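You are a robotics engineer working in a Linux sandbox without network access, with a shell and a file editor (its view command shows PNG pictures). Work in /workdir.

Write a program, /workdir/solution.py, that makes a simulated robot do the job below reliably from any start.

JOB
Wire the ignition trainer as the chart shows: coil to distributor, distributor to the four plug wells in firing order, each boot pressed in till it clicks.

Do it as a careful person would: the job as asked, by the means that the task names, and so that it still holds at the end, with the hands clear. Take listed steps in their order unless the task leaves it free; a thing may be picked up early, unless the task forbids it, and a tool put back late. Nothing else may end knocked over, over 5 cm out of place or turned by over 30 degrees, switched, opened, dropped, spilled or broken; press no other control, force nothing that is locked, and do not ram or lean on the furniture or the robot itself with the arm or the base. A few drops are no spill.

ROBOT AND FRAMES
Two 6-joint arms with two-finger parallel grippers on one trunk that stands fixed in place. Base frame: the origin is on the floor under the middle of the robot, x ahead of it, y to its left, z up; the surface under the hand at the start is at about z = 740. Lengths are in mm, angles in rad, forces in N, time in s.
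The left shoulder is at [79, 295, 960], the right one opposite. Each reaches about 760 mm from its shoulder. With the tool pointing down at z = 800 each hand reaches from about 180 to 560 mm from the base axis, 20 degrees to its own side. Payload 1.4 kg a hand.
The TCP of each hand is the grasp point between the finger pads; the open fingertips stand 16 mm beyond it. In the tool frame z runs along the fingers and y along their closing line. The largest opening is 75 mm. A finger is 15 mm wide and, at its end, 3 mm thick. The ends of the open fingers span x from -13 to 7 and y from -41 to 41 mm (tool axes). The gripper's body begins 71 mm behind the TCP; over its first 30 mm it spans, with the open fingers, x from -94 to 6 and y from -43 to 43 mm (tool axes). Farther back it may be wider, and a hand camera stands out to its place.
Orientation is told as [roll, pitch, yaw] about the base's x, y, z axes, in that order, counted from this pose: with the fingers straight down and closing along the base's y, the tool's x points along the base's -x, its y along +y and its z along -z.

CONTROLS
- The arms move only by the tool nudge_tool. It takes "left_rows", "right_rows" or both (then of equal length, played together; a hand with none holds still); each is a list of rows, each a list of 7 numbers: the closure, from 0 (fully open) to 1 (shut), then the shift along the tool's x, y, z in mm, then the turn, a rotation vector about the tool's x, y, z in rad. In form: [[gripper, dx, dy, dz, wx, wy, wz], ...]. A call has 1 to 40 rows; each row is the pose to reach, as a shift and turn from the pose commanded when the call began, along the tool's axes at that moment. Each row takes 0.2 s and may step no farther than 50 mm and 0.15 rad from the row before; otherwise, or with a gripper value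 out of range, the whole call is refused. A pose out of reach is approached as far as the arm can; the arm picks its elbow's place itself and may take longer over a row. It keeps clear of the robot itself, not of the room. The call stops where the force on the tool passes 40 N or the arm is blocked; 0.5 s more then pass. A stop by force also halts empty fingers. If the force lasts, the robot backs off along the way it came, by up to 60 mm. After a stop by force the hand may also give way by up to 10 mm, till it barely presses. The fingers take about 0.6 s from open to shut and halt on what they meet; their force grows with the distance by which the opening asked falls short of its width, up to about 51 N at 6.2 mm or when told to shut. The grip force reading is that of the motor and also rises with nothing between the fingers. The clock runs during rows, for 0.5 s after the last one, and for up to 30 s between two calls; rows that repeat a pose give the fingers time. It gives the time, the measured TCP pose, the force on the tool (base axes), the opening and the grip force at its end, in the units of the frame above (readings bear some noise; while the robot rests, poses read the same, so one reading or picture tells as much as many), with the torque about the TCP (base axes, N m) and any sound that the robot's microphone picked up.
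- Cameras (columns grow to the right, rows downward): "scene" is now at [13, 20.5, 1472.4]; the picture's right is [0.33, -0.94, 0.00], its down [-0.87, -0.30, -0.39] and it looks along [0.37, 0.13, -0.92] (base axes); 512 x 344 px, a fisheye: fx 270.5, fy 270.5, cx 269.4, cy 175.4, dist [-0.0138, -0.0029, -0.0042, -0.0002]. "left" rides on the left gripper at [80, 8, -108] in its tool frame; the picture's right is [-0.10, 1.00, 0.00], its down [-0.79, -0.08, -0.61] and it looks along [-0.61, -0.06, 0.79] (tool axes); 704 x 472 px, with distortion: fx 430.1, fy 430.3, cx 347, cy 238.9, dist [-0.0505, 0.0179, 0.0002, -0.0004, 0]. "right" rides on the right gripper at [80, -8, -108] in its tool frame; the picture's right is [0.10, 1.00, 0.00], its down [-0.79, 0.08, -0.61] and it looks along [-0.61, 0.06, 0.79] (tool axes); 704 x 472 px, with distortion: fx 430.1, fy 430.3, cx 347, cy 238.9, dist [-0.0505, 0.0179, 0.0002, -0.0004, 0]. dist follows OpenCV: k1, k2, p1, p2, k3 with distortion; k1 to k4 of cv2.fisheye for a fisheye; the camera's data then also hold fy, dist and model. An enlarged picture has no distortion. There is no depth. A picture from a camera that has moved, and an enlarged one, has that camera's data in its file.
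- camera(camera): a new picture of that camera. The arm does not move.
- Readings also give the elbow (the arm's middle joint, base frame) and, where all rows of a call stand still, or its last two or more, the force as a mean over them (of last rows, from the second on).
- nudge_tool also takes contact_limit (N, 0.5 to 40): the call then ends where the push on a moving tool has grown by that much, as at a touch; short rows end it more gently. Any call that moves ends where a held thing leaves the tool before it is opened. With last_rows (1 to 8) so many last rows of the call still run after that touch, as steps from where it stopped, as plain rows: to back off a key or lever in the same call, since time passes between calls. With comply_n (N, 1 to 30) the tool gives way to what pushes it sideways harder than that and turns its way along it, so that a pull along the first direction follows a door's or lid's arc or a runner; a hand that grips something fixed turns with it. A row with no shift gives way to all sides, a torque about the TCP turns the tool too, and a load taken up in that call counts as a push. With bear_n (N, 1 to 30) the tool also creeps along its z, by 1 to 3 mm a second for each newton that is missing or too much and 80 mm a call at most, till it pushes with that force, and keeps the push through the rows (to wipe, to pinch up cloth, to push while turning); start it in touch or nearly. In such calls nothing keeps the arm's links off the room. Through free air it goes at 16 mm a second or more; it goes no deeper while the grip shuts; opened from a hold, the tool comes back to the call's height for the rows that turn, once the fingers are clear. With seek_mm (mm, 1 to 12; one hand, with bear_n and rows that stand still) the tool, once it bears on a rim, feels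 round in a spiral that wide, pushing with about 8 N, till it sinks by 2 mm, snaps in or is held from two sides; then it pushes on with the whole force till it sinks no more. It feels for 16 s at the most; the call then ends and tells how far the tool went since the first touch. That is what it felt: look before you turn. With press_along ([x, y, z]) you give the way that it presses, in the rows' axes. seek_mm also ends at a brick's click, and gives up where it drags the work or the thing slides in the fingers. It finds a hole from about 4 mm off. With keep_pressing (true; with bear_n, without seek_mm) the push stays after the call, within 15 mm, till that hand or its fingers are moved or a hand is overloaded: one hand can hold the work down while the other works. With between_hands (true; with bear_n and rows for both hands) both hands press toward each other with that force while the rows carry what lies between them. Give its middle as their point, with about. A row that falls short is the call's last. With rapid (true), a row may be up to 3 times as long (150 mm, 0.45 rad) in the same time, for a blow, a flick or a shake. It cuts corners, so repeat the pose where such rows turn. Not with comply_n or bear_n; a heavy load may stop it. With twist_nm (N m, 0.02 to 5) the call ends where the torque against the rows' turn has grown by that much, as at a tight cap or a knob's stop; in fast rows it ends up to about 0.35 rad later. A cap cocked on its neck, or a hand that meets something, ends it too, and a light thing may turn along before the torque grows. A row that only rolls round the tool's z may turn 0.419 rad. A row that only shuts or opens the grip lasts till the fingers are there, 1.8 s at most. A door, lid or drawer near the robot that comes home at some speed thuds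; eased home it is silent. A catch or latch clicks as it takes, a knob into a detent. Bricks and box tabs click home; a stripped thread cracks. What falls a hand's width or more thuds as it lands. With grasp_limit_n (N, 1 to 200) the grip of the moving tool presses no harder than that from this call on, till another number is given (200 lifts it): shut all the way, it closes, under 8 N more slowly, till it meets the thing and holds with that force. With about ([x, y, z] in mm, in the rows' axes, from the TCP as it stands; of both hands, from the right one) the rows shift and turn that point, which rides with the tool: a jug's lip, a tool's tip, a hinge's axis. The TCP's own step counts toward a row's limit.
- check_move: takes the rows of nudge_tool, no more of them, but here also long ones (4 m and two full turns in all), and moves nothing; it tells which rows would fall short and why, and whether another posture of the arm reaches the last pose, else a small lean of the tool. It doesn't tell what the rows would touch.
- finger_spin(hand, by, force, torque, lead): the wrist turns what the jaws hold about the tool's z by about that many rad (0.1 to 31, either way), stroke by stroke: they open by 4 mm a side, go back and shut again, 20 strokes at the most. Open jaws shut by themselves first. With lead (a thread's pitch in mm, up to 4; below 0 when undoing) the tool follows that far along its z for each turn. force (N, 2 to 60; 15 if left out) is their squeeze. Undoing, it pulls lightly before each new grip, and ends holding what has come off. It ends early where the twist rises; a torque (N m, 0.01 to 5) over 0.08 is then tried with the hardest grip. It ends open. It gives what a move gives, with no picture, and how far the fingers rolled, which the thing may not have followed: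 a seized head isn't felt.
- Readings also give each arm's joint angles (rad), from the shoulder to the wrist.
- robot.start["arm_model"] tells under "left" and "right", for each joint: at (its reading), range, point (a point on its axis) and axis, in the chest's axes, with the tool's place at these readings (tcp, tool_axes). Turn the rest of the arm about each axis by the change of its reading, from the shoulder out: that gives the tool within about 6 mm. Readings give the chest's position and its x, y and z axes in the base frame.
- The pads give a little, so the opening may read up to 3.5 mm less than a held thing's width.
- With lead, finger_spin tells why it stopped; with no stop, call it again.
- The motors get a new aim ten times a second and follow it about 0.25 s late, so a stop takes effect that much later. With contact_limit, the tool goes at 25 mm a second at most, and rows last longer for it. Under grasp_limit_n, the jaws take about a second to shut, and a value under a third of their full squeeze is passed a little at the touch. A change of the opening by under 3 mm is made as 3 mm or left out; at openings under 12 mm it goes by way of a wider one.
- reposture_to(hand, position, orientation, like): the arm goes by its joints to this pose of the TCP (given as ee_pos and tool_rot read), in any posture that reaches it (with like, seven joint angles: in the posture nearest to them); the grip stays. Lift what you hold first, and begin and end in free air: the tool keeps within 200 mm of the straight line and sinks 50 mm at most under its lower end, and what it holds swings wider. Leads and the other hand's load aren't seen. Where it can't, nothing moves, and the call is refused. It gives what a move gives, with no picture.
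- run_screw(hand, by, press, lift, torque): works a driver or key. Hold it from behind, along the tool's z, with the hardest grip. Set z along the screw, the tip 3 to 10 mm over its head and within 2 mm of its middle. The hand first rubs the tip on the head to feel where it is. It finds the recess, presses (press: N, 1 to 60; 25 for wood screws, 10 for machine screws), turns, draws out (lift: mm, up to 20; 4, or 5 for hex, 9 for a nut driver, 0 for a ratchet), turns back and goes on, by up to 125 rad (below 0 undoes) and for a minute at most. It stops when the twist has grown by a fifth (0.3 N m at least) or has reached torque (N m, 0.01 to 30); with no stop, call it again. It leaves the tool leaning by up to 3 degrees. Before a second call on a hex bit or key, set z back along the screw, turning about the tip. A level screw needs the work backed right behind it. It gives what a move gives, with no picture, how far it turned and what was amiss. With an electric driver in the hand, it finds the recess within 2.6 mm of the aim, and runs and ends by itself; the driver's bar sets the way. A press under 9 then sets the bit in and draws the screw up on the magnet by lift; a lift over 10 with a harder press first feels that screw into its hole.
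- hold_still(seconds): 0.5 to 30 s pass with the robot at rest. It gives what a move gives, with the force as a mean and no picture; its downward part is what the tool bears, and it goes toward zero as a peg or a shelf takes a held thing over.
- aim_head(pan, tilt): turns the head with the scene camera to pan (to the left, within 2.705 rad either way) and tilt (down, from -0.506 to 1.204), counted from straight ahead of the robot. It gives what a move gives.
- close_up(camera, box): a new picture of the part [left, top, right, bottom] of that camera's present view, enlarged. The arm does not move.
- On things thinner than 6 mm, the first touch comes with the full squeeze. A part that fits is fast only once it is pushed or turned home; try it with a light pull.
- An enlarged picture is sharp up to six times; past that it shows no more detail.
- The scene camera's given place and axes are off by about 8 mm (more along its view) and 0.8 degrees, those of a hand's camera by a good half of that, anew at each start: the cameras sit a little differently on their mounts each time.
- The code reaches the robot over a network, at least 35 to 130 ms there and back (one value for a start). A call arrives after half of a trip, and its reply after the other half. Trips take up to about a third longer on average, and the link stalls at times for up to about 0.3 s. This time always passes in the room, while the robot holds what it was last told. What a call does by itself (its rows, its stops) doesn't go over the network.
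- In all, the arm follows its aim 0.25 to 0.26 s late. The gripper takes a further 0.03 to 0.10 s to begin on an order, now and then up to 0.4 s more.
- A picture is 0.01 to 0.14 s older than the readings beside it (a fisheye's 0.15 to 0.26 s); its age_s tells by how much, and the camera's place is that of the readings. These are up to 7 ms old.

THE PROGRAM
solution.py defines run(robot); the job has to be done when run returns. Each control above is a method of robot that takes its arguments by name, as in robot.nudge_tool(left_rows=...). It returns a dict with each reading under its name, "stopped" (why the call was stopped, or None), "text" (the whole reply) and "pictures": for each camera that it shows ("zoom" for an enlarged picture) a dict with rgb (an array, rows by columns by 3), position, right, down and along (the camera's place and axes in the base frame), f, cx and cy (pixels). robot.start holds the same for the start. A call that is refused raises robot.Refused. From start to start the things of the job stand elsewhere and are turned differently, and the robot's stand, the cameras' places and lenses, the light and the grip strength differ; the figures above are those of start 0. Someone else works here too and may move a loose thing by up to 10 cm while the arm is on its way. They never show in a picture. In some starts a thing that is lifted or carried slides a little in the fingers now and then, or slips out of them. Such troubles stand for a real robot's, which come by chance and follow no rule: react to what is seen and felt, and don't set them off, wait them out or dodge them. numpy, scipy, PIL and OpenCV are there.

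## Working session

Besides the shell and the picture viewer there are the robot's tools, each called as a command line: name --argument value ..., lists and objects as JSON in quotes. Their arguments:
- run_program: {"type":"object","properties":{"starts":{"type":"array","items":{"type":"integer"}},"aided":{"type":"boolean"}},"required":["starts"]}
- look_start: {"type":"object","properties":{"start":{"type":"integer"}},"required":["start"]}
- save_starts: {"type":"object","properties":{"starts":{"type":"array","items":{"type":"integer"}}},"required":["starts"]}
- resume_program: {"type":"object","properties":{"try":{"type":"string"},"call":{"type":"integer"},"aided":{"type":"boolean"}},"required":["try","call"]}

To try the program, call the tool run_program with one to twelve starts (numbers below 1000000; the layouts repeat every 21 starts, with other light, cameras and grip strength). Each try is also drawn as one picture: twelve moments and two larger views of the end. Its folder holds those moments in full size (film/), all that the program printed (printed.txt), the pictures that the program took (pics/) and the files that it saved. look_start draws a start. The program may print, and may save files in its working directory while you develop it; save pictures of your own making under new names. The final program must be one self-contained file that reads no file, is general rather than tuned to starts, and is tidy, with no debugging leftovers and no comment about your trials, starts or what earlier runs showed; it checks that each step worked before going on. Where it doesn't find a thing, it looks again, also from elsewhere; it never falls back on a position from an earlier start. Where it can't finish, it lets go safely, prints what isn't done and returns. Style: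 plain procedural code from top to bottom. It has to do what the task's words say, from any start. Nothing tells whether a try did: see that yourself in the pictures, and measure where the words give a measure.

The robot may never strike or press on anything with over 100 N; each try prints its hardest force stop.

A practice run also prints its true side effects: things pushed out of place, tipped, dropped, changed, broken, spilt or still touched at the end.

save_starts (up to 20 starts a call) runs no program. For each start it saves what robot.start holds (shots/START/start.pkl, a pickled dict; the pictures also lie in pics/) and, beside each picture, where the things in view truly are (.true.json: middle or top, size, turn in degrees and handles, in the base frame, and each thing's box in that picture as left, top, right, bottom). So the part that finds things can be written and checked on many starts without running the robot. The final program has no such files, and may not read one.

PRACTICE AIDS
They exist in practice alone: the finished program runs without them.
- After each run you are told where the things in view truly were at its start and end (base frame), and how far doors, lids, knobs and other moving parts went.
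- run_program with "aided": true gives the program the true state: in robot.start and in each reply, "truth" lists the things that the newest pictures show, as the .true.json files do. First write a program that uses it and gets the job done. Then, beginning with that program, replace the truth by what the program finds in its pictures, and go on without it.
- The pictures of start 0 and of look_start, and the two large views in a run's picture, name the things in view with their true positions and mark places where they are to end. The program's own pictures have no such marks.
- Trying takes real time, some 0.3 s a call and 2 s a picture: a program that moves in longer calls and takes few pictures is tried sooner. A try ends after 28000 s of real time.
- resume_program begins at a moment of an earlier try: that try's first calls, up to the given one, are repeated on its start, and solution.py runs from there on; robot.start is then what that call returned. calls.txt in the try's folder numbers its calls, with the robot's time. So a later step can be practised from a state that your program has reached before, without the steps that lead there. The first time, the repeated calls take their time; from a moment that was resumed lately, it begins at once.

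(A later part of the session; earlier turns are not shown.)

```bash
cd /workdir && cat parts/30_trainer.py parts/35_boots.py parts/50_setup.py parts/55_look.py
```

```text
# ---------------------------------------------------------------- the trainer

# Solids are upright blocks with round corners: middle (x, y), half sizes, corner radius and top.
TRAINER_SOLIDS = np.array(
    [(0, -153, 72, 306, 0, 746), (0, -258, 34, 160, 10, 790), (0, 0, 0, 0, 48, 819), (0, 104, 0, 0, 26, 826)]
    + [(x, y, 0, 0, 16 if "well" in name else 10, z) for name, (x, y, z) in SOCKETS.items()], float)
RING = np.linspace(0, 2 * np.pi, 12, endpoint=False)


def gap_to(solids, points):
    beside = size(np.maximum(np.abs(points[..., None, :2] - solids[:, :2]) - solids[:, 2:4], 0)) - solids[:, 4]
    return np.maximum(beside, points[..., None, 2] - solids[:, 5]).min(-1)


def to_world(site, points):
    return np.asarray(points, float) @ site.axes.T + site.origin


def to_trainer(site, points):
    return (points - site.origin) @ site.axes


def with_boots(seated):
    """The trainer's solids with the boots that are in these sockets."""
    boots = [(x, y, 0, 0, BOOT_RADIUS, z + (50 if "well" in name else 36))
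             for name, (x, y, z) in SOCKETS.items() if name in seated]
    return np.vstack([TRAINER_SOLIDS, *boots])


def trainer_outline(site, eye, seated=()):
    """The trainer's edges that can be seen from the eye, in the world."""
    eye, parts = to_trainer(site, eye), []
    blocks = ((PLATE, TABLE, DARK, (50, 30, 14, 14)),  # the plate, its name tag and the cover's flange
              ((-69.2, -54.9, -353.1, -162.9, 746), 746, -DARK, (12, 12, 5, 5)),
              ((-50.2, 50.2, -434.9, -80.7, 753), 746, -DARK, (20, 0, 8, 8)))
    for (near, far, right, left, top), foot, tone, counts in blocks:
        sides = (((near, right), (near, left), -X), ((far, right), (far, left), X),
                 ((near, right), (far, right), -Y), ((near, left), (far, left), Y))
        for (a, b, outward), count in zip(sides, counts):
            z = foot if (eye[:2] - a) @ outward[:2] > 0 else top
            parts.append(line((*a, z), (*b, z), outward, tone, count))
    parts += [arc(np.array([-61, y, 749.3]), 5.3, -DARK, RING[::2]) for y in (143.2, -449.2)]
    for name, mouth in SOCKETS.items():
        bore, rim, wall = {"well": (5.9, 13.5, 15.6), "coil": (4.3, 8.1, 10.3)}.get(name[:4], (4.3, 7.3, 9.4))
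        mouth = np.array(mouth, float)
        sight = unit(eye - mouth)
        parts.append(flanks(eye, mouth - 2 * UP, mouth - 10 * UP, wall, ANY, 4))
        if sight[2] > 0.08 and name not in seated:
            parts.append(arc(mouth, bore, DARK, RING))
        angles, rims = np.arctan2(sight[1], sight[0]) + np.r_[-1.2:-0.5:5j, 0.5:1.2:5j], []
        if name not in seated:
            rims.append(arc(mouth, rim, ANY, angles + np.pi * (sight[2] > 0)))
        if "well" not in name:
            rims.append(arc(mouth - 1.2 * UP, wall, ANY, angles[::2]))
            rims.append(arc(mouth, 8.9, -DARK, angles[1::2]) if name in seated else arc(mouth, rim, ANY, angles[1::2]))
        for edges in rims if sight[2] < 0.4 else ():
            edges[:, 2] = UP
            parts.append(edges)
    skirt = arc(790.1 * UP, 47.7, RED, np.arctan2(eye[1], eye[0]) + np.linspace(-1.2, 1.2, 14))
    skirt[:, 2] = -UP
    edges = np.concatenate(parts + [skirt, flanks(eye, 792 * UP, 814 * UP, 47.7, RED, 6),
                                    flanks(eye, 104 * Y + 755 * UP, 104 * Y + 805 * UP, 26.7, DARK, 6)])
    sights = edges[:, :1] + unit(eye - edges[:, :1]) * np.geomspace(3, 160, 20)[:, None]
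    edges = edges[(gap_to(with_boots(seated), sights) > -1.5).all(1)]
    edges[:, :3] = edges[:, :3] @ site.axes.T
    edges[:, 0] += site.origin
    return edges


def spot_trainer(cam):
    """The trainer's rough place and yaw: a dark plate with a red cap, on a light table."""
    tones = cam["tones"]
    light, red = tones.mean(2), np.clip(-tones @ RED, 0, 0.4).astype(np.float32)
    near, far, right, left, top = PLATE
    ys = np.linspace(right + 15, left - 15, 16)
    plate = ([(near + 7, y, top) for y in ys if not -330 < y < -180]
             + [(near + 25, y, top) for y in (60, 100, 140, -70)] + [(x, right + 8, top) for x in (-40, 0, 40)])
    around = ([(near - 10, y, TABLE) for y in ys] + [(-30, y, 790) for y in np.linspace(-100, -420, 8)]
              + [(x, y, TABLE) for x in (-50, -20) for y in (left + 12, right - 12)])
    cap = [(x, y, 822) for x in (-35, -10, 10, 35) for y in (-12, 12)] + [(0, y, 824) for y in (-38, 38, 86, 122)]
    grid = np.stack(np.meshgrid(np.arange(330, 680, 5.0), np.arange(-150, 450, 5.0), [0]), -1).reshape(-1, 1, 3)
    found = []
    for yaw in np.linspace(-0.3, 0.3, 21):
        dark, bright, capped = (sample(image, project(cam, grid + points @ about(UP, yaw).T)).mean(1)
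                                for image, points in ((light, plate), (light, around), (red, cap)))
        merit = bright - dark + 2 * capped
        found.append((merit.max(), *grid[merit.argmax(), 0, :2], yaw))
    return np.array(max(found)[1:])


def site_at(values):
    return SimpleNamespace(origin=np.r_[values[:2], 0], yaw=values[2], axes=about(UP, values[2]))


def fit_trainer(cams, rough):
    """The trainer's place and yaw with the scene camera's error, and the support for them."""
    first = site_at(rough)
    edges = trainer_outline(first, cams[0]["position"])

    def views_of(values):
        moved, shifted = site_at(values), edges.copy()
        shifted[:, 0] = to_world(moved, to_trainer(first, edges[:, 0]))
        return [(nudged_camera(cam, values[3:]), shifted) for cam in cams]

    prior = np.r_[rough, np.zeros(6)]
    start = search(views_of, prior, np.diag([12, 12, 0.025, 3, 3, 8, 0.005, 0.005, 0.005]) ** 2)[0]
    values, _, fit = adjust(views_of, prior, np.diag([50, 50, 0.1, 5, 5, 8, 0.008, 0.008, 0.008]) ** 2, start)
    return values, fit


# ---------------------------------------------------------------- boots in pictures

def ramp(values, low, high):
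    return np.clip((values - low) / (high - low), 0, 1).astype(np.float32)


def tinted(cam, cast=0.0):
    """The picture with maps of its light, and of how much each pixel looks like cord, brass or rubber."""
    r, g, b = np.moveaxis(cam["tones"] - cast, -1, 0)
    red, blue = ramp(r - g, 0.55, 0.85), ramp(b - r, 0.4, 0.7)
    brass = ramp(g - b, 0.1, 0.25) * ramp(r - b, 0.25, 0.45) * (1 - red)
    light = np.max([r, g, b], 0).astype(np.float32)
    level = np.percentile(light, 65)
    return dict(cam, red=red, blue=blue, brass=brass, light=light,
                rubber=ramp(level - light, 0.3, 0.55) * (1 - red) * (1 - blue))


def new_boot(kind, colour, tip, axis):
    """A boot; its axis runs from its back, where the cord enters, to its tip."""
    return SimpleNamespace(kind=kind, colour=colour, tip=tip, axis=axis, back=tip - BOOTS[kind][2] * axis)


def boot_merit(cams, boots):
    """How much the pictures look like each of many boots, from 0 to 1."""
    def look(name, alongs, asides=(0,)):
        along, aside = np.array(list(itertools.product(alongs, asides)), float).T[:, :, None]
        places = boots.back[:, None] + along * boots.axis[:, None] + aside * side[:, None]
        return sample(cam[name], project(cam, places))

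    nose, radius, length = BOOTS[boots.kind]
    body, snout = np.linspace(3, length - nose - 3, 4), length - nose + np.array([0.3, 0.7]) * nose
    merit = 1.0
    for cam in cams:
        side = unit(np.cross(boots.axis, boots.back - cam["position"]))
        cord = np.sort(look(boots.colour, (-9, -13, -18, -23), (-1.5, 1.5)), 1)[:, 3:].mean(1)
        dark = np.c_[look("rubber", body, (-7, 0, 7)), look("rubber", (-3.5,), (-2, 2))].mean(1)
        front = look("brass" if boots.kind == "short" else "rubber", snout, (2 - radius, radius - 2)).mean(1)
        level = np.median(look("light", body, (-4, 4)), 1)[:, None]
        around = np.c_[look("light", body, (-11, 11)), look("light", snout, (-radius - 3, radius + 3)),
                       look("light", (length + 3,), (-2, 2)), look("light", (-5,), (-8, 8))]
        around = ramp(around - level, 0.1, 0.5).mean(1)
        merit = merit * (0.05 + 0.95 * cord) * dark ** 2 * (0.1 + 0.9 * front) * (0.2 + 0.8 * around)
    return merit ** (1 / len(cams))


def boot_outline(boot, eye, shown=99.0):
    """A boot's edges as seen from the eye, as far back as it is shown behind its nose."""
    def face(back, r, tone, angles, outward):
        centre = tip - back * axis
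        edges = arc(centre, r, tone, np.array(angles), side, toward * np.sign((centre - eye) @ outward))
        edges[:, 2] = outward
        return edges

    nose, radius, length = BOOTS[boot.kind]
    tip, axis, tone = boot.tip, boot.axis, BRASS if boot.kind == "short" else DARK
    toward = across(eye - tip, axis)
    side, corners = np.cross(axis, toward), np.r_[0.3:1.0:3j, np.pi - 1.0:np.pi - 0.3:3j]
    parts = [flanks(eye, tip - 3.5 * axis, tip - (nose - 1.5) * axis, radius, tone, 6),
             flanks(eye, tip - (nose + 1) * axis, tip - min(length - 3, nose + shown) * axis, 8.95, DARK, 8),
             face(0, radius - 1.7, tone, np.r_[0.8:2.34:4j], axis), face(nose, 8.9, DARK, corners, axis)]
    if boot.kind == "short":
        shoulder = tip - nose * axis
        root = radius if (eye - shoulder) @ axis > 0 else 8.9
        parts.append(arc(shoulder, root, DARK, np.arccos(np.linspace(-2.5, 2.5, 4) / root), side, toward))
        parts[-1][:, 2] = axis
    if shown > length:
        parts += [face(length, 7.5, DARK, corners[[1, 4]], -axis),
                  flanks(eye, tip - (length + 8) * axis, tip - (length + 13) * axis, 4, ANY, 2)]
    return np.concatenate(parts)


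def moved_boot(boot, values):
    """The boot, or as many as there are values, after a shift of its middle and a small turn about it."""
    half, axis = BOOTS[boot.kind][2] / 2, unit(boot.axis + np.cross(values[..., 3:], boot.axis))
    return new_boot(boot.kind, boot.colour, boot.tip + values[..., :3] + half * (axis - boot.axis), axis)


def fit_boot(cams, boot, spread):
    """Fit a boot to pictures, given the spread of its shift and turn. Its merit tells how well that went."""
    def views_of(values):
        return [(cam, boot_outline(moved_boot(boot, values), cam["position"])) for cam in cams]

    dice, best = np.random.default_rng(0), np.zeros((30, 6))
    for scale in (1.0, 0.5, 0.3, 0.15):
        draws = np.vstack([best, *(best + scale * dice.standard_normal((60, 30, 6)))])
        merit = boot_merit(cams, moved_boot(boot, draws * spread)) - 0.004 * np.sum(draws ** 2, 1)
        best = draws[np.argsort(-merit)[:30]]
    reach = np.clip(1.6 * cams[0]["f"] / ((boot.tip - cams[0]["position"]) @ cams[0]["along"]), 2, 6)
    values, _, fit = adjust(views_of, np.zeros(6), np.diag(spread) ** 2, best[0] * spread, (reach, reach, 2, 2), 0.8)
    boot = moved_boot(boot, values)
    boot.merit = np.sqrt(max(merit.max(), 0) * fit)
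    return boot


def fit_held(cams, boot, narrowed, spread):
    """Fit a held boot, which the fingers have narrowed by about that share, to pictures in the tool's frame.

    spread is that of its shift along itself, across the fingers and out of them, of its pitch and
    its lean, and of the narrowing."""
    def moved(values):
        return moved_boot(boot, np.r_[values[:3] @ axes, values[3:5] @ axes[1:]])

    def views_of(values):
        edges = boot_outline(moved(values), cams[0]["position"], 9)
        edges[:, 0, 1] -= (edges[:, 0, 1] - moved(values).tip[1]) * (narrowed + values[5])
        return [(cam, edges) for cam in cams]

    axes, cov, fits = np.array([boot.axis, Y, np.cross(boot.axis, Y)]), np.diag(spread) ** 2, []
    for pitch in (-spread[3], 0.0, spread[3]):
        start = search(views_of, np.r_[0, 0, 0, pitch, 0, 0], cov * np.diag([1, 1, 1, 0.1, 1, 1]), 3000)[0]
        values = adjust(views_of, np.zeros(6), cov, start, (6, 4, 3, 2), 0.7)[0]
        fits.append((np.mean([support(views_of(values), within) for within in (0.5, 1.0, 1.5)]), values))
    merit, values = max(fits, key=lambda fit: fit[0] - 0.01 * np.sum((fit[1] / spread) ** 2))
    boot = moved(values)
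    boot.merit, boot.narrowed = merit, narrowed + values[5]
    return boot


# ---------------------------------------------------------------- getting to know the place

def find_trainer(job):
    for pan, tilt in ((0, 1.1), (0.2, 1.0), (-0.2, 1.15)):
        job.reply = job.robot.aim_head(pan=pan, tilt=tilt)
        send(job, {"left": np.array([job.arms["left"].aim])})
        rough = spot_trainer(scene_picture(job))
        cams = [scene_picture(job, to_world(site_at(rough), (0, y, 800))) for y in (30, -160, -350)]
        values, fit = fit_trainer(cams, rough)
        log("trainer", values, fit, keep=cams)
        if fit > 0.4:
            job.site, job.scene_error = site_at(values), values[3:]
            return
    raise Trouble("the trainer was not found")


# Views for each arm's calibration: the point looked at (trainer's frame), the tool's azimuth
# and tilt, and the distance.
CALIBRATION_VIEWS = {
    "left": (((0, -30, 800), -0.3, 0.3, 340), ((0, 20, 820), 0.5, 0.7, 260), ((0, 20, 820), -1.2, 0.5, 250),
             ((0, -40, 820), -0.5, 0.85, 230), ((-20, 60, 790), 1.3, 0.15, 270)),
    "right": (((0, -300, 790), 0.2, 0.3, 340), ((0, -370, 790), -0.5, 0.6, 250), ((0, -330, 790), 1.3, 0.4, 260),
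              ((0, -60, 810), 0.8, 0.8, 250), ((-20, -380, 780), -1.3, 0.15, 270)),
}


def calibrate(job, hand):
    """Tie the arm's readings to the world by looking at the trainer from several postures."""
    arm, good, mounted = job.arms[hand], 0, False
    for point, azimuth, tilt, distance in CALIBRATION_VIEWS[hand]:
        R = tool_axes(azimuth + job.site.yaw, tilt)
        places = (to_world(job.site, point) - R @ mount(hand, arm.errors)[0]
                  - np.arange(distance, distance + 200, 20)[:, None] * (R @ unit([-0.38, 0, 0.92])))
        q, room = reach(job, hand, places, R[None])
        usable = (room > 0.08) & (np.minimum(*room_around(job, hand, q)) > 45)
        if not usable.any():
            log("no view", hand, point)
            continue
        travel(job, hand, places[usable.argmax()], R)
        picture = hand_picture(job, hand)
        if not mounted:
            errors, cov, fit = find_mount(hand, picture, opening_of(job, hand), arm.errors, arm.cov)
            mounted = fit > 0.75
            log("mount", hand, errors[13:16], fit)
            if not mounted:
                continue
            arm.errors, arm.cov = errors, cov
            picture = hand_picture(job, hand)
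        cam, errors, cov, fit = learn_from(hand, [picture], lambda eye: trainer_outline(job.site, eye),
                                           arm.errors, arm.cov)
        log("view", hand, fit, cam["position"] - hand_camera(hand, picture, arm.errors)["position"], keep=cam)
        if fit > 0.45:
            arm.errors, arm.cov, good = errors, cov, good + 1
    if good < 2:
        raise Trouble(f"the {hand} arm could not be calibrated")


def new_job(robot):
    return SimpleNamespace(robot=robot, reply=robot.start, arms={hand: new_arm(robot.start, hand) for hand in SIDE},
                           site=None, scene=None, scene_error=np.zeros(6), seated=set(), clicked=False, tried=[], moved=set(),
                           in_hand=None, sound=False)


# ---------------------------------------------------------------- finding the leads

FLAT_FROM, FLAT_SIZE = np.array([110.0, 400, TABLE + BOOT_RADIUS]), (392, 1100)  # far left corner; rows, columns


def flat_view(site, cams):
    """Pictures of the scene camera joined into one that looks straight down, a pixel to the mm."""
    eye, (rows, columns) = cams[0]["position"], FLAT_SIZE
    down, right, f = (FLAT_FROM - to_trainer(site, eye)) * (1, 1, -1)
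    view = placed({"f": f, "cx": right, "cy": down}, eye, -site.axes.T[[1, 0, 2]])
    points = at_height(view, np.stack(np.meshgrid(np.arange(columns), np.arange(rows)), -1), FLAT_FROM[2])
    rgb, best = np.zeros((rows, columns, 3), np.float32), np.zeros((rows, columns))
    for cam in cams:
        pixels = project(cam, points)
        inside = np.minimum(pixels, np.subtract(cam["rgb"].shape[1::-1], 1) - pixels).min(-1)
        rgb = np.where((inside > best)[..., None], sample(cam["rgb"].astype(np.float32), pixels), rgb)
        best = np.maximum(best, inside)
    table = np.median(rgb[200:][best[200:] > 0], 0)
    rgb[best == 0] = table
    cast = np.log(table + 20)
    return tinted(prepared(dict(view, rgb=rgb.astype(np.uint8))), cast - cast.mean())


def resting_places(site, cam, pixels):
    """Where things seen at these pixels are, if they lie on the table or on the trainer."""
    heights = np.arange(860, TABLE + BOOT_RADIUS - 1, -3.0)
    places = at_height(cam, pixels[:, None], heights[:, None])
    lands = gap_to(TRAINER_SOLIDS, to_trainer(site, places - BOOT_RADIUS * UP)) < 0
    lands[:, -1] = True
    return places[np.arange(len(pixels)), lands.argmax(1)]


def cord_ends(cam, colour, reach, step):
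    """Pixels of dark rubber that have the cord's colour within reach (px)."""
    near = cv2.dilate(cam[colour], np.ones((2 * reach + 1,) * 2, np.uint8))
    return step * np.argwhere(((near > 0.6) & (cam["rubber"] > 0.6))[::step, ::step])[:, ::-1].astype(float)


def loose_boots(site, view):
    """The boots that lie about, the surest first."""
    found, ways = [], np.array([heading(angle) for angle in np.linspace(0, 2 * np.pi, 60, endpoint=False)])
    for kind, colour in (("short", "blue"), ("short", "red"), ("long", "red")):
        pixels = cord_ends(view, colour, 8, 2)
        backs = np.repeat(resting_places(site, view, pixels), len(ways), 0)
        axes = np.tile(ways, (len(pixels), 1))
        likely = np.flatnonzero([sample(view[colour], project(view, (back - 10 * ways)[:, None]))[:, 0] > 0.5
                                 for back in backs[::len(ways)]])
        for chunk in np.array_split(likely, 1 + len(likely) // 20000) if len(likely) else ():
            tips = backs[chunk] + BOOTS[kind][2] * axes[chunk]
            merit = boot_merit([view], new_boot(kind, colour, tips, axes[chunk]))
            found += [(m, new_boot(kind, colour, *pose)) for m, *pose in zip(merit, tips, axes[chunk]) if m > 0.25]
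    boots, taken = [], np.zeros((1, 1, 3))
    for _, boot in sorted(found, key=lambda entry: -entry[0]):
        if np.mean(size(np.linspace(boot.back, boot.tip, 6) - taken).min(0) < 12) < 0.5:
            boots.append(fit_boot([view], boot, np.array([2, 2, 0.1, 0.01, 0.01, 0.07])))
            taken = np.vstack([taken, np.linspace(boots[-1].back, boots[-1].tip, 12)[:, None]])
    return boots


def cord_lengths(view, boots):
    """The shortest ways (mm) from each boot to each other, along cords and under other boots."""
    cord = np.maximum(view["red"], view["blue"])[::2, ::2] > 0.5
    way = ndimage.binary_dilation(cord, iterations=2) | (ndimage.binary_dilation(cord, iterations=14)
                                                         & (view["rubber"][::2, ::2] > 0.5))
    index, a = np.arange(cord.size).reshape(cord.shape), np.argwhere(way[2:-2, 2:-2]) + 2
    steps = np.array([(0, 1), (1, 0), (1, 1), (1, -1), (1, 2), (1, -2), (2, 1), (2, -1)])
    a, b = tuple(np.tile(a, (len(steps), 1)).T), tuple((a + steps[:, None]).reshape(-1, 2).T)
    costs = 2 * np.hypot(*np.subtract(a, b)) * np.where(cord[a] & cord[b], 1, 1.2)
    graph = coo_matrix((costs, (index[a], index[b])), (cord.size,) * 2)
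    pixels = project(view, [boot.back - 10 * boot.axis for boot in boots]) / 2
    nodes = index[tuple(np.clip(np.round(pixels[:, ::-1]).astype(int), 0, np.subtract(cord.shape, 1)).T)]
    return dijkstra(graph, directed=False, indices=nodes)[:, nodes] / 1.025 + 11


def boot_for(socket):
    """The kind and the colour of the boot that belongs in a socket."""
    return "long" if "well" in socket else "short", "blue" if socket in ("coil", "centre") else "red"


def sort_out(view, boots, leads):
    """Give each boot its odds of belonging to each of the leads, by the lengths of the cords between.

    A boot is alone if its cord touches no other lead."""
    lengths, choices = cord_lengths(view, boots), []
    for lead in leads:
        first, second = ([k for k, boot in enumerate(boots) if (boot.kind, boot.colour) == boot_for(socket)]
                         for socket in LEADS[lead][1:])
        options = [(boots[a].merit * boots[b].merit / (1 + ((lengths[a, b] - LEADS[lead][0]) / 14) ** 4), a, b)
                   for a in first for b in second if a != b]
        options += [(0.01 * boots[a].merit, a) for a in first + second]
        choices.append(sorted(options, reverse=True)[:9] + [(0.003,)])
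    odds, total = np.zeros((len(boots), len(leads))), 0
    for choice in itertools.product(*choices):
        used = [k for option in choice for k in option[1:]]
        if len(set(used)) == len(used):
            weight = np.prod([option[0] for option in choice])
            total += weight
            for column, option in enumerate(choice):
                odds[list(option[1:]), column] += weight
    for boot, row, ways in zip(boots, odds / total, lengths):
        boot.odds, boot.alone = dict(zip(leads, row)), np.isfinite(ways).sum() == 2


def survey(job, leads):
    """A flat view of the table with the hands out of the way, and the loose boots in it."""
    for hand in SIDE:
        park(job, hand)
    scene_picture(job)
    view = flat_view(job.site, [scene_picture(job, to_world(job.site, (-130, y, 745)), 62)
                                for y in (230, -10, -250, -500)])
    seated = project(view, [mouth_of(job, socket) + up * UP for socket in job.seated for up in (10, 30, 50)] or [-UP])
    boots = [boot for boot in loose_boots(job.site, view)
             if boot.merit > 0.3 and size(seated - project(view, boot.back)).min() > 22]
    if boots:
        sort_out(view, boots, leads)
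    log("survey", [f"{b.kind[0]}{b.merit:.1f}:{max(b.odds,key=b.odds.get)[-1]}{max(b.odds.values()):.1f}" for b in boots], keep=view)
    return view, boots
```

```bash
cd /workdir && cat parts/40_motion.py
```

```text
# ---------------------------------------------------------------- moving the arms

JOINT_STIFFNESS = np.array([80.0, 80, 80, 10, 10, 10])  # N m per rad
JOINT_PLAY = np.array([6, 11, 9, 10, 8, 6]) / 1000  # lead (rad) at which a joint overcomes its friction
MOST_DROOP = np.array([40, 50, 50, 130, 130, 80]) / 1000
STAND = np.array([(0, 0, 165, 400, 0, 900), (-20, 0, 0, 0, 90, 1500)], float)  # the robot's deck and mast


class Trouble(Exception):
    """A step has not worked."""


def new_arm(reply, hand):
    """What is known of an arm. Its slack is, for each joint, the droop and the play under its aim."""
    q = solve(hand, *read_pose(reply, hand))[0]
    return SimpleNamespace(aim=q, closure=0.0, held=None, least_opening=0.0, socket=None,
                           errors=np.zeros(19), cov=np.diag(ARM_SPREAD ** 2),
                           slack=np.c_[np.zeros(6), JOINT_PLAY],
                           slack_cov=np.tile(np.diag([0.005, 0.002]) ** 2, (6, 1, 1)))


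def readings(job, hand):
    return solve(hand, *read_pose(job.reply, hand))[0]


def posture(job, hand):
    """The true joint angles."""
    q = readings(job, hand)
    return q + misreading(hand, q, job.arms[hand].errors)


def tool_pose(job, hand):
    return true_tool(hand, readings(job, hand), job.arms[hand].errors)


def opening_of(job, hand):
    return job.reply[hand + "_gripper_width"]


def reach(job, hand, p, R):
    """The true joint angles for tool poses in the world, and their room (rad) to the limits."""
    errors = job.arms[hand].errors
    return solve(hand, p - errors[10:13], R, errors[:6])


def send(job, aims, **options):
    """Play rows of joint aims, as many for each hand. Tells whether they all ran."""
    lead_in = max(rows_between(hand, job.arms[hand].aim, rows[0], 44) for hand, rows in aims.items())
    aims = {hand: np.vstack([np.linspace(job.arms[hand].aim, rows[0], 2 + int(lead_in))[1:-1], rows])
            for hand, rows in aims.items()}
    for first in range(0, len(next(iter(aims.values()))), 40):
        rows = {}
        for hand, all_aims in aims.items():
            arm = job.arms[hand]
            chunk = np.clip(all_aims[first:first + 40], JOINT_LOW + 0.01, JOINT_HIGH - 0.01)
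            p0, R0 = chain(hand, arm.aim)[:2]
            rows[hand + "_rows"] = [[arm.closure, *((p - p0) @ R0).tolist(), *turn_of(R0.T @ R).tolist()]
                                    for p, R in zip(*chain(hand, chunk)[:2])]
            arm.aim = chunk[-1]
        job.reply = job.robot.nudge_tool(**rows, **options)
        job.clicked |= "snap" in job.reply["text"]
        cut_short = job.reply["stopped"] or "short by" in job.reply["text"]
        for hand in aims if cut_short else ():
            rest_here(job, hand)
        for hand, arm in job.arms.items():
            if arm.held and opening_of(job, hand) < arm.least_opening:
                arm.held = None
                raise Trouble(f"a boot has slipped out of the {hand} hand")
        if cut_short:
            return False
    return True


def rest_here(job, hand):
    """After a stop, make the pose that the arm has reached its aim."""
    job.arms[hand].aim = readings(job, hand)
    try:
        job.reply = job.robot.reposture_to(hand=hand, position=job.reply[hand + "_ee_pos"],
                                           orientation=job.reply[hand + "_tool_rot"],
                                           like=job.reply[hand + "_joint angles"])
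    except job.robot.Refused as refusal:
        print(f"The {hand} arm stays as it is: {refusal}")


def learn_slack(arm, before, aims, after):
    """Follow each joint's droop and play from where it came to rest under the aims."""
    for j in range(6):
        (droop, play), q, last = arm.slack[j], before[j], None
        for aim in aims[:, j]:
            if abs(aim - droop - q) > play - 1e-5:
                last = aim, np.sign(aim - droop - q)
                q = aim - droop - play * last[1]
        arm.slack_cov[j] += np.diag([0.0005 ** 2 + (0.002 * size(after - before)) ** 2, 0.0002 ** 2])
        if last is not None:
            H, surprise = np.array([1, last[1]]), np.clip(q - after[j], -0.025, 0.025)
            arm.slack_cov[j, 0, 0] += (0.5 * surprise) ** 2
            gain = arm.slack_cov[j] @ H / (H @ arm.slack_cov[j] @ H + 0.004 ** 2)
            arm.slack[j] += gain * surprise
            arm.slack_cov[j] -= np.outer(gain, H @ arm.slack_cov[j])
    wound, play = aims[-1] - after, 1.1 * arm.slack[:, 1]
    arm.slack[:, 0] = np.clip(arm.slack[:, 0], wound - play, wound + play)
    arm.slack = np.clip(arm.slack, np.c_[-MOST_DROOP, 0.3 * JOINT_PLAY], np.c_[MOST_DROOP, 2.2 * JOINT_PLAY])


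def rows_between(hand, a, b, pace):
    p, R = chain(hand, np.linspace(a, b, 5))[:2]
    swing = max(size(turn_of(R[k].T @ R[k + 1])) for k in range(4))
    return 4 * max(size(np.diff(p, axis=0)).max() / pace, swing / min(0.09, pace / 250))


def follow(job, paths, pace=30, free=True, ease=1, rest=2):
    """Take the hands through postures, each joint's aim leading by its slack. Tells if they got through.

    pace is in mm a row, and it is reached and left over ease rows."""
    lengths = {}
    for hand, path in paths.items():
        path = np.vstack([posture(job, hand), path])
        steps = [rows_between(hand, a, b, pace) + 1e-6 for a, b in itertools.pairwise(path)]
        lengths[hand] = path, np.r_[0, np.cumsum(steps)]
    count = int(np.ceil(max(along[-1] for _, along in lengths.values())))
    shares = np.r_[0, np.cumsum(np.convolve(np.ones(count), np.hanning(ease + 2)[1:-1]))]
    aims, before = {}, {hand: readings(job, hand) for hand in paths}
    for hand, (path, along) in lengths.items():
        arm, at = job.arms[hand], along[-1] * shares / shares[-1]
        rows = np.stack([np.interp(at, along, joint) for joint in path.T], 1)
        rows = np.array([q - misreading(hand, q - misreading(hand, q, arm.errors), arm.errors) for q in rows])
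        lead = arm.slack[:, 1] * np.clip(np.diff(rows, axis=0) / np.diff(shares / shares[-1])[:, None] / 0.0012, -1, 1)
        lead = np.vstack([lead] + [lead[-1]] * rest + [0 * lead[-1]])
        aims[hand] = np.vstack([rows[1:]] + [rows[-1]] * (rest + 1)) + arm.slack[:, 0] + lead
    done = send(job, aims)
    if done and free:
        for hand in paths:
            learn_slack(job.arms[hand], before[hand], aims[hand], readings(job, hand))
    return done


def straight(job, hand, p, R, start=None):
    """Postures along a straight line to a tool pose, and their least room."""
    p0, R0 = start or tool_pose(job, hand)
    swing = turn_of(R @ R0.T)
    share = np.linspace(0, 1, 2 + int(size(p - p0) / 15 + size(swing) / 0.1))[1:]
    q, room = reach(job, hand, p0 + share[:, None] * (p - p0), about(unit(swing), share * size(swing)) @ R0)
    return q, room.min()


def glide(job, hand, p, R, pace=20, free=True):
    path, room = straight(job, hand, p, R)
    return room > 0 and follow(job, {hand: path}, pace, free)


def settle(job, hand, p, R, within=0.8, tries=4):
    """Bring the tool closely to a pose nearby."""
    for _ in range(tries):
        now, axes = tool_pose(job, hand)
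        if size(now - p) < within and size(turn_of(axes.T @ R)) < within / 80:
            break
        glide(job, hand, p, R, 10)
    return size(tool_pose(job, hand)[0] - p)


def set_fingers(job, hand, opening):
    arm = job.arms[hand]
    arm.closure = float(np.clip(1 - opening / 75, 0, 1))
    send(job, {hand: np.array([arm.aim] * 4)})


# ---------------------------------------------------------------- keeping clear

def hand_balls(hand, opening):
    """Balls (x, y, z, radius) that fill the hand, in the tool's frame; the fingers' come first."""
    ridge = [(6.5 - t / 2, t / 2, z, t / 2) for z, t in ((14.5, 3), (4, 5), (-8, 7), (-24, 13), (-40, 19), (-54, 25))]
    slant = [(x + 2, 2, z - 1, 2) for x, _, z in FINGER_SLANT[[0, 2, 3, 4, 5]]] + [(-50, 5, -56, 5)]
    fingers = [(x, s * (y + opening / 2), z, r) for x, y, z, r in ridge + slant for s in (1, -1)]
    body = [(x, y, -86, 20) for x in (-76, -44, -12) for y in (-25, 25)]
    y = 8 * SIDE[hand]
    return np.array(fingers + body + [(-44, 0, -128, 38), (45, y, -110, 10), (84, y, -113, 18)])


def arm_balls(job, hand, q, opening=None, held=None):
    """Places and radii of balls that fill the hand, a boot in it and the forearm, at postures q."""
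    balls = hand_balls(hand, opening_of(job, hand) if opening is None else opening)
    if held:
        balls = np.vstack([balls, [(*held.tip - back * held.axis, r) for back, r in ((5, 5), (22, 9))]])
    p, R, joints, _ = chain(hand, q)
    share = np.linspace(0, 1, 5)[:, None]
    forearm = joints[..., 2:3, :] + share * (joints[..., 3:4, :] - joints[..., 2:3, :])
    places = np.concatenate([p[..., None, :] + balls[:, :3] @ np.swapaxes(R, -1, -2), forearm, joints[..., 4:5, :]], -2)
    return places + job.arms[hand].errors[10:13], np.r_[balls[:, 3], [38] * 6]


def solids_of(job, wide=False):
    """The trainer with the boots that are in it, and the chart behind it; wide adds the cords' arches."""
    arches = [(0, SOCKETS[name][1], 20, 70, 30, 985) for name in job.seated if wide]
    return np.vstack([with_boots(job.seated), (300, -150, 200, 700, 0, 1015), *arches])


def room_around(job, hand, q, opening=None, wide=False):
    """How far (mm) the arm stays from the table, and from all else, at postures q."""
    places, radii = arm_balls(job, hand, q, opening, job.arms[hand].held)
    others, other_radii = arm_balls(job, OTHER[hand], posture(job, OTHER[hand]))
    big = other_radii > 4
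    gaps = [gap_to(STAND, places), (size(places[..., None, :] - others[big]) - other_radii[big]).min(-1) - 12]
    if job.site:
        gaps.append(gap_to(solids_of(job, wide), to_trainer(job.site, places)))
    return (places[..., 2] - radii).min(-1) - TABLE, (np.min(gaps, 0) - radii).min(-1)


def travel(job, hand, p, R, pace=36):
    """Take the hand to a pose by a way that keeps clear, over and around what is between."""
    start, (goal, room) = posture(job, hand), reach(job, hand, p, R)
    if room < 0:
        raise Trouble(f"a pose is out of the {hand} arm's reach")
    s, stops = SIDE[hand], [start, goal]
    places = [(at + UP * up - X * back, axes) for at, axes in (tool_pose(job, hand), (p, R))
              for up, back in ((50, 0), (110, 0), (170, 0), (30, 70), (100, 90), (170, 90))]
    places += [(np.array([300, s * y, 980]), tool_axes(0, 0.3)) for y in (150, 300, 450)]
    stops += [q for q, room in (reach(job, hand, *place) for place in places) if room > 0.02]
    costs, share = np.zeros((len(stops), len(stops))), np.linspace(0, 1, 12)[:, None]
    for a, b in itertools.combinations(range(len(stops)), 2):
        way = stops[a] + share * (stops[b] - stops[a])
        length = 0.25 + size(stops[b] - stops[a])
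        table, hard = room_around(job, hand, way)
        soft = np.minimum(room_around(job, hand, way, wide=True)[1], table - 20)
        costs[a, b] = length * (1 + np.mean(np.clip(25 - soft, 0, 60)) / 6 + np.mean(np.clip(20 - hard, 0, 60)) / 2)
        costs[a, b] += 3 * np.clip(6 - min(table[1:].min(), hard[1:].min()), 0, 60)
    before = dijkstra(costs, directed=False, indices=0, return_predecessors=True)[1]
    way = [1]
    while before[way[0]] > 0:
        way.insert(0, before[way[0]])
    if not follow(job, {hand: [stops[k] for k in way]}, pace, ease=12 if job.arms[hand].held else 1):
        raise Trouble(f"the {hand} arm was stopped on its way")


def park(job, hand):
    """Take the hand out to its side, where it hides nothing from the scene camera."""
    place = np.array([170, SIDE[hand] * 580, 990])
    if size(tool_pose(job, hand)[0] - place) > 30:
        travel(job, hand, place, tool_axes(SIDE[hand] * 1.0, 0.15))


# ---------------------------------------------------------------- taking pictures

def scene_picture(job, point=None, half=45):
    """The scene camera's picture, whole or enlarged around a point, with the camera's error taken off."""
    if point is None:
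        job.scene = picture = job.robot.camera(camera="scene")["pictures"]["scene"]
    else:
        pixel = project(nudged_camera(job.scene, job.scene_error), point)
        picture = enlarged(job, "scene", job.scene, pixel, (half, half))
    return nudged_camera(prepared(picture), job.scene_error)


def enlarged(job, camera, whole, pixel, half):
    height, width = whole["rgb"].shape[:2]
    middle = np.clip(pixel, half, np.subtract((width, height), half))
    box = [int(round(v)) for v in (*(middle - half), *(middle + half))]
    return job.robot.close_up(camera=camera, box=box)["pictures"]["zoom"]


def hand_picture(job, hand, around=None):
    """A hand camera's picture, whole or enlarged around a point in the tool's frame."""
    arm = job.arms[hand]
    if around is None:
        arm.view = picture = job.robot.camera(camera=hand)["pictures"][hand]
    else:
        picture = enlarged(job, hand, arm.view, project(placed(arm.view, *mount(hand, arm.errors)), around), (105, 70))
    picture = prepared(picture)
    picture["joints"] = joints_at_picture(hand, picture)
    in_tool = placed(picture, *mount(hand, arm.errors))
    picture["hidden"] = blotted(in_tool, finger_bodies(opening_of(job, hand)), 7)
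    return picture
```

```bash
cd /workdir && cat parts/60_take.py
```

```text
# ---------------------------------------------------------------- taking a boot

# The angle between the fingers and a boot. Its tip then is in the hand camera's view, and its cord
# passes the fingers' slides.
GRIP_SLANT, HANGING_SLANT = 1.07, 1.17
GRIP_BACK = {"short": 30.0, "long": 39.0, "cord": 93.0}  # from the tip to where the fingers hold
GRIP_DEPTH = 9.0  # of the boot's axis beyond the TCP
STAND_OFF = 65.0


def grip_pose(boot, approach, slant, by_cord=False):
    """The tool's pose on a boot or its cord, for one or many directions (square to the boot) from which it comes.

    With a slant below zero the hand is turned round, its camera on the side of the cord."""
    z = np.cos(slant) * boot.axis + abs(np.sin(slant)) * approach
    x = np.sin(slant) * boot.axis - np.sign(slant) * np.cos(slant) * approach
    back, depth = (GRIP_BACK["cord"], 4.0) if by_cord else (GRIP_BACK[boot.kind], GRIP_DEPTH)
    return boot.tip - back * boot.axis - depth * z, np.stack([x, np.cross(z, x), z], -1)


def in_fingers(boot, p, R):
    """The boot in the frame of a tool that shuts on it at this pose."""
    return new_boot(boot.kind, boot.colour, (boot.tip - p) @ R * (1, 0, 1), unit(boot.axis @ R * (1, 0, 1)))


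def plan_grip(job, hand, boot, liked, slants):
    """The cost, approach and slant of the best way to take a boot, near the approach that is liked."""
    swings, plans = np.linspace(-np.pi, np.pi, 36, endpoint=False), []
    approaches = about(boot.axis, swings) @ across(liked, boot.axis)
    for slant in slants:
        p, R = grip_pose(boot, approaches, slant)
        q, room = reach(job, hand, p - np.array([0, 0.5, 1])[:, None, None] * STAND_OFF * R[..., 2], R[None])
        table, other = room_around(job, hand, q, 31)
        cords = room_around(job, hand, q, 31, wide=True)[1].min(0)
        room, table, other = room.min(0), table.min(0), other.min(0)
        costs = (np.abs(swings) + 2 * abs(slant - slants[0]) + 8 * np.clip(0.15 - room, 0, 1)
                 + 0.4 * np.clip(1 - table, 0, 99) + 0.1 * np.clip(15 - other, 0, 99)
                 + 0.05 * np.clip(5 - cords, 0, 99))
        costs[(room < 0.03) | (table < -5) | (other < 0)] = np.inf
        plans.append((costs.min(), approaches[costs.argmin()], slant))
    return min(plans, key=lambda plan: plan[0])


def boot_picture(job, hand):
    return tinted(hand_camera(hand, hand_picture(job, hand), job.arms[hand].errors))


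def close_on(job, hand, boot, approach, slant, deeper=0.0, by_cord=False):
    """Go in from the stand-off and shut the fingers on the boot, or on the cord behind it."""
    p, R = grip_pose(boot, across(approach, boot.axis), slant, by_cord)
    least, most = (2, 9) if by_cord else (7.5, 19)
    settle(job, hand, p - 26 * R[:, 2], R, 1.5, 2)
    glide(job, hand, p + deeper * R[:, 2], R, 8, free=False)
    at, axes = tool_pose(job, hand)
    log("at grip", (at - p) @ R, turn_of(R.T @ axes))
    set_fingers(job, hand, 0)
    log("opening", opening_of(job, hand), job.reply[hand + "_finger_force"])
    if not least < opening_of(job, hand) < most:
        set_fingers(job, hand, opening_of(job, hand) + 30)
        glide(job, hand, p - STAND_OFF * R[:, 2], R)
        raise Trouble(f"the {hand} hand has missed a boot")
    job.arms[hand].held, job.arms[hand].least_opening = in_fingers(boot, at, axes), least


def measure_held(job, hand, pictures, afresh):
    """Measure how the boot lies in the hand: afresh, or where it can have moved by little."""
    arm = job.arms[hand]
    cams = [placed(picture, *mount(hand, arm.errors)) for picture in pictures]
    spread = np.array([6, 1.5, 7, 0.15, 0.05, 0.08] if afresh else [1.5, 0.7, 1.5, 0.05, 0.03, 0.02])
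    held = fit_held(cams, arm.held, np.clip(1 - opening_of(job, hand) / 16, 0, 1), spread)
    log("held", hand, held.merit, held.tip, np.degrees(np.arctan2(held.axis[0], held.axis[2])), held.axis[1], held.narrowed, opening_of(job, hand), keep=(cams[0], held) if afresh else None)
    if held.merit < 0.4:
        raise Trouble(f"the boot is not seen in the {hand} hand")
    arm.held = held


def held_pictures(job, hand, whole):
    """An enlarged picture of the held boot's tip, after a whole one if that is asked for."""
    return [hand_picture(job, hand, around) for around in [None] * whole + [job.arms[hand].held.tip]]


def without_boot(job, hand, picture):
    held, cam = job.arms[hand].held, placed(picture, *mount(hand, job.arms[hand].errors))
    nose, radius, length = BOOTS[held.kind]
    parts = [np.vstack([arc(held.tip - back * held.axis, r, ANY, RING, Y, np.cross(held.axis, Y))[:, 0] for back in ends])
             for r, ends in ((radius, (0, nose)), (BOOT_RADIUS, (nose, length)))]
    return dict(picture, hidden=picture["hidden"] | blotted(cam, parts, 7))


def well_held(job, hand):
    """Measure the held boot, and tell whether it lies in the fingers so that it can be plugged in."""
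    try:
        measure_held(job, hand, held_pictures(job, hand, True), afresh=True)
    except Trouble:
        return False
    held = job.arms[hand].held
    grip = held.tip[0] / held.axis[0]
    depth, behind = held.tip[2] - grip * held.axis[2], grip - GRIP_BACK[held.kind]
    log("grip", hand, depth, behind)
    return -12 < depth < 19 and -8 < behind < 15 and 0.8 < np.arccos(held.axis[2]) < 1.3


def take_lying(job, hand, boot, approach, slant):
    p, R = grip_pose(boot, approach, slant)
    set_fingers(job, hand, 31)
    travel(job, hand, p - STAND_OFF * R[:, 2], R)
    cam = boot_picture(job, hand)
    seen = fit_boot([cam], boot, np.array([6, 6, 4, 0.07, 0.07, 0.08]))
    log("lying", hand, seen.merit, seen.tip - boot.tip, seen.axis, boot.axis, keep=(cam, seen))
    if seen.merit < 0.4:
        raise Trouble("a boot is no longer where it was")
    close_on(job, hand, seen, approach, slant, deeper=4)
    at, axes = tool_pose(job, hand)
    glide(job, hand, at + 50 * UP, axes)


# ---------------------------------------------------------------- holding a lead up

HOIST_PITCH = 0.45  # by which the held boot points down
# How the free boot hangs then. For a cord's length: how far its back is beside and below the held
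# boot's back, and how it leans.
HANGING = np.array([(240, 190, 127, 0.5), (280, 187, 186, 0.3), (370, 175, 286, 0.12), (490, 155, 419, 0.03),
                    (590, 140, 520, 0.0)])


def held_boot(job, hand):
    """The boot that a hand holds, in the world."""
    (p, R), held = tool_pose(job, hand), job.arms[hand].held
    return new_boot(held.kind, held.colour, p + R @ held.tip, R @ held.axis)


def holding_axes(held, axis, approach):
    """The tool's axes at which the held boot has this axis, the fingers coming along approach."""
    inward = across(UP, held.axis)
    return (np.stack(np.broadcast_arrays(axis, approach, np.cross(axis, approach)), -1)
            @ np.array([held.axis, inward, np.cross(held.axis, inward)]))


def hoist(job, hand, length, place, side):
    """Hold the lead so that the back of its free boot hangs at the place, the hand to this side of it.

    Gives that boot's axis."""
    held, swings, plans = job.arms[hand].held, np.arange(-2.4, 2.5, 0.15), []
    aside, below, lean = (np.interp(length, HANGING[:, 0], column) for column in HANGING.T[1:])
    for bearing in np.arange(0.3, 2.0, 0.2):
        outward = heading(side * bearing)
        axis = np.cos(HOIST_PITCH) * outward - np.sin(HOIST_PITCH) * UP
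        R = holding_axes(held, axis, about(axis, swings) @ across(-UP, axis))
        p = place + aside * outward + below * UP - R @ held.back
        q, room = reach(job, hand, p, R)
        costs = (2 * abs(bearing - 1.45) + 0.3 * np.abs(swings) + 6 * np.clip(0.25 - room, 0, 9)
                 + 0.03 * np.clip(40 - np.minimum(*room_around(job, hand, q, wide=True)), 0, 999))
        plans.append((costs.min(), p[costs.argmin()], R[costs.argmin()], outward))
    _, p, R, outward = min(plans, key=lambda plan: plan[0])
    log("hoist", _, p, outward, R[:, 2], reach(job, hand, p, R)[1])
    travel(job, hand, p, R, 24)
    return -np.sin(lean) * outward - np.cos(lean) * UP


def spot_boot(cam, expected, spread):
    """The boot in a hand picture that is most like the expected one, within about spread (mm) of it."""
    depth, dice = (expected.back - cam["position"]) @ cam["along"], np.random.default_rng(0)
    pixels = cord_ends(cam, expected.colour, int(9 * cam["f"] / depth), 3)
    pixels = pixels[size(pixels - project(cam, expected.back)) < 1.2 * spread * cam["f"] / depth]
    if not len(pixels):
        return None
    sights = ray(cam, pixels[dice.integers(len(pixels), size=30000)])
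    ranges = size(expected.back - cam["position"]) + spread * dice.uniform(-1, 1, (len(sights), 1))
    axes = unit(expected.axis + 0.25 * dice.standard_normal(sights.shape))
    tips = cam["position"] + ranges * sights + BOOTS[expected.kind][2] * axes
    best = boot_merit([cam], new_boot(expected.kind, expected.colour, tips, axes)).argmax()
    sideways = across(axes[best], sights[best])
    axis = unit(sideways + sights[best] * (expected.axis @ sights[best]) / size(np.cross(expected.axis, sights[best])))
    boot = fit_boot([cam], new_boot(expected.kind, expected.colour, tips[best], axis), np.r_[[8.0] * 3, [0.1] * 3])
    log("spot", boot.merit, boot.back - expected.back, boot.axis, keep=(cam, boot))
    return boot if boot.merit > 0.45 else None


def look_at(job, hand, point, azimuth, distance):
    """Bring the hand to where its camera sees the point from the side, from near this azimuth."""
    options = [(abs(swing) + abs(tilt - 0.95), tool_axes(azimuth + swing, tilt))
               for swing in np.arange(-0.6, 0.61, 0.15) for tilt in (0.5, 0.75, 0.95)]
    costs, R = (np.array(part) for part in zip(*options))
    p = point - R @ (mount(hand, job.arms[hand].errors)[0] + distance * unit([-0.45, 0, 0.89]))
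    q, room = reach(job, hand, p, R)
    costs += 10 * np.clip(0.12 - room, 0, 9) + 0.05 * np.clip(30 - np.minimum(*room_around(job, hand, q)), 0, 999)
    travel(job, hand, p[costs.argmin()], R[costs.argmin()])


def take_hanging(job, hand, boot, by_cord=False):
    """Take a boot that hangs in the air, coming along the table's edge with nothing dark behind it."""
    cost, approach, slant = plan_grip(job, hand, boot, heading(-1.6 * SIDE[hand]), (HANGING_SLANT,))
    if not np.isfinite(cost):
        raise Trouble("a hanging boot is out of reach")
    p, R = grip_pose(boot, approach, slant)
    travel(job, hand, p - STAND_OFF * R[:, 2], R)
    sightings = []
    for _ in range(12):
        seen = spot_boot(boot_picture(job, hand), boot, 45)
        if not seen:
            raise Trouble("a hanging boot was lost from view")
        sightings.append(seen)
        tips = np.array([each.tip for each in sightings[-3:]])
        swing = size(tips - tips.mean(0)).max()
        log("hanging", swing, job.reply["time"])
        if swing < 2.5 and len(sightings) == 3:
            break
        if swing >= 2.5:
            sightings = []
        job.reply = job.robot.hold_still(seconds=0.5 if sightings else min(1 + swing, 12))
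    else:
        raise Trouble("a hanging boot does not come to rest")
    boot = new_boot(boot.kind, boot.colour, tips.mean(0), unit(sum(each.axis for each in sightings)))
    log("final", boot.back, boot.axis)
    close_on(job, hand, boot, approach, slant + 0.1 * by_cord, by_cord=by_cord)


def let_go(job, hand, distance=STAND_OFF, opening=30):
    job.arms[hand].held = None
    set_fingers(job, hand, opening)
    p, R = tool_pose(job, hand)
    glide(job, hand, p - distance * R[:, 2], R)


def plan_laying(job, hand, held, length, owner):
    """The cost and the tool's pose of the best way to lay a held boot down for the owner's hand,
    with its lead stretched out along the trainer's front."""
    lane, s, plans = job.site.origin[0] - np.interp(length, (370, 590), (135, 200)), SIDE[owner], []
    ys = np.arange(length / 2 + 30, -100, -20)
    for bend, swing in itertools.product(np.arange(0, 1.7, 0.2), (0, -0.25, 0.25, -0.5, 0.5)):
        axis = heading(s * (np.pi / 2 + bend))
        backs = np.c_[0 * ys + lane - 50 * bend, s * ys, 0 * ys + TABLE + BOOT_RADIUS + 5]
        boots = new_boot(held.kind, held.colour, backs + BOOTS[held.kind][2] * axis, axis)
        R = holding_axes(held, axis, about(axis, swing) @ -UP)
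        p, (grips, grip_axes) = boots.tip - R @ held.tip, grip_pose(boots, -UP, GRIP_SLANT)
        q, room = reach(job, hand, p, R[None])
        room = np.minimum(room, reach(job, owner, grips, grip_axes[None])[1])
        table, other = room_around(job, hand, q, 30)
        costs = (5 * bend + 2 * abs(swing) + (ys[0] - ys) / 200 + 30 * np.clip(0.2 - room, 0, 9)
                 + 0.2 * np.clip(15 - other, 0, 99) + 0.4 * np.clip(-table, 0, 99))
        plans.append((costs.min(), p[costs.argmin()], R))
    return min(plans, key=lambda plan: plan[0])


def lay_down(job, hand, length, owner):
    held, s = job.arms[hand].held, SIDE[owner]
    _, p, R = plan_laying(job, hand, held, length, owner)
    x, y, _ = p + R @ held.back
    log("lay", x, y, R @ held.axis, R[:, 2])
    hoist(job, hand, length, np.array([x, s * max(s * y - length - 20, -330), 840]), s)
    path, room = straight(job, hand, p + 25 * UP, R)
    if room < 0 or room_around(job, hand, path, wide=True)[1].min() < 0 or not follow(job, {hand: path}, 16):
        travel(job, hand, p + 25 * UP, R, 16)
    glide(job, hand, p, R, 10, free=False)
    let_go(job, hand)
```

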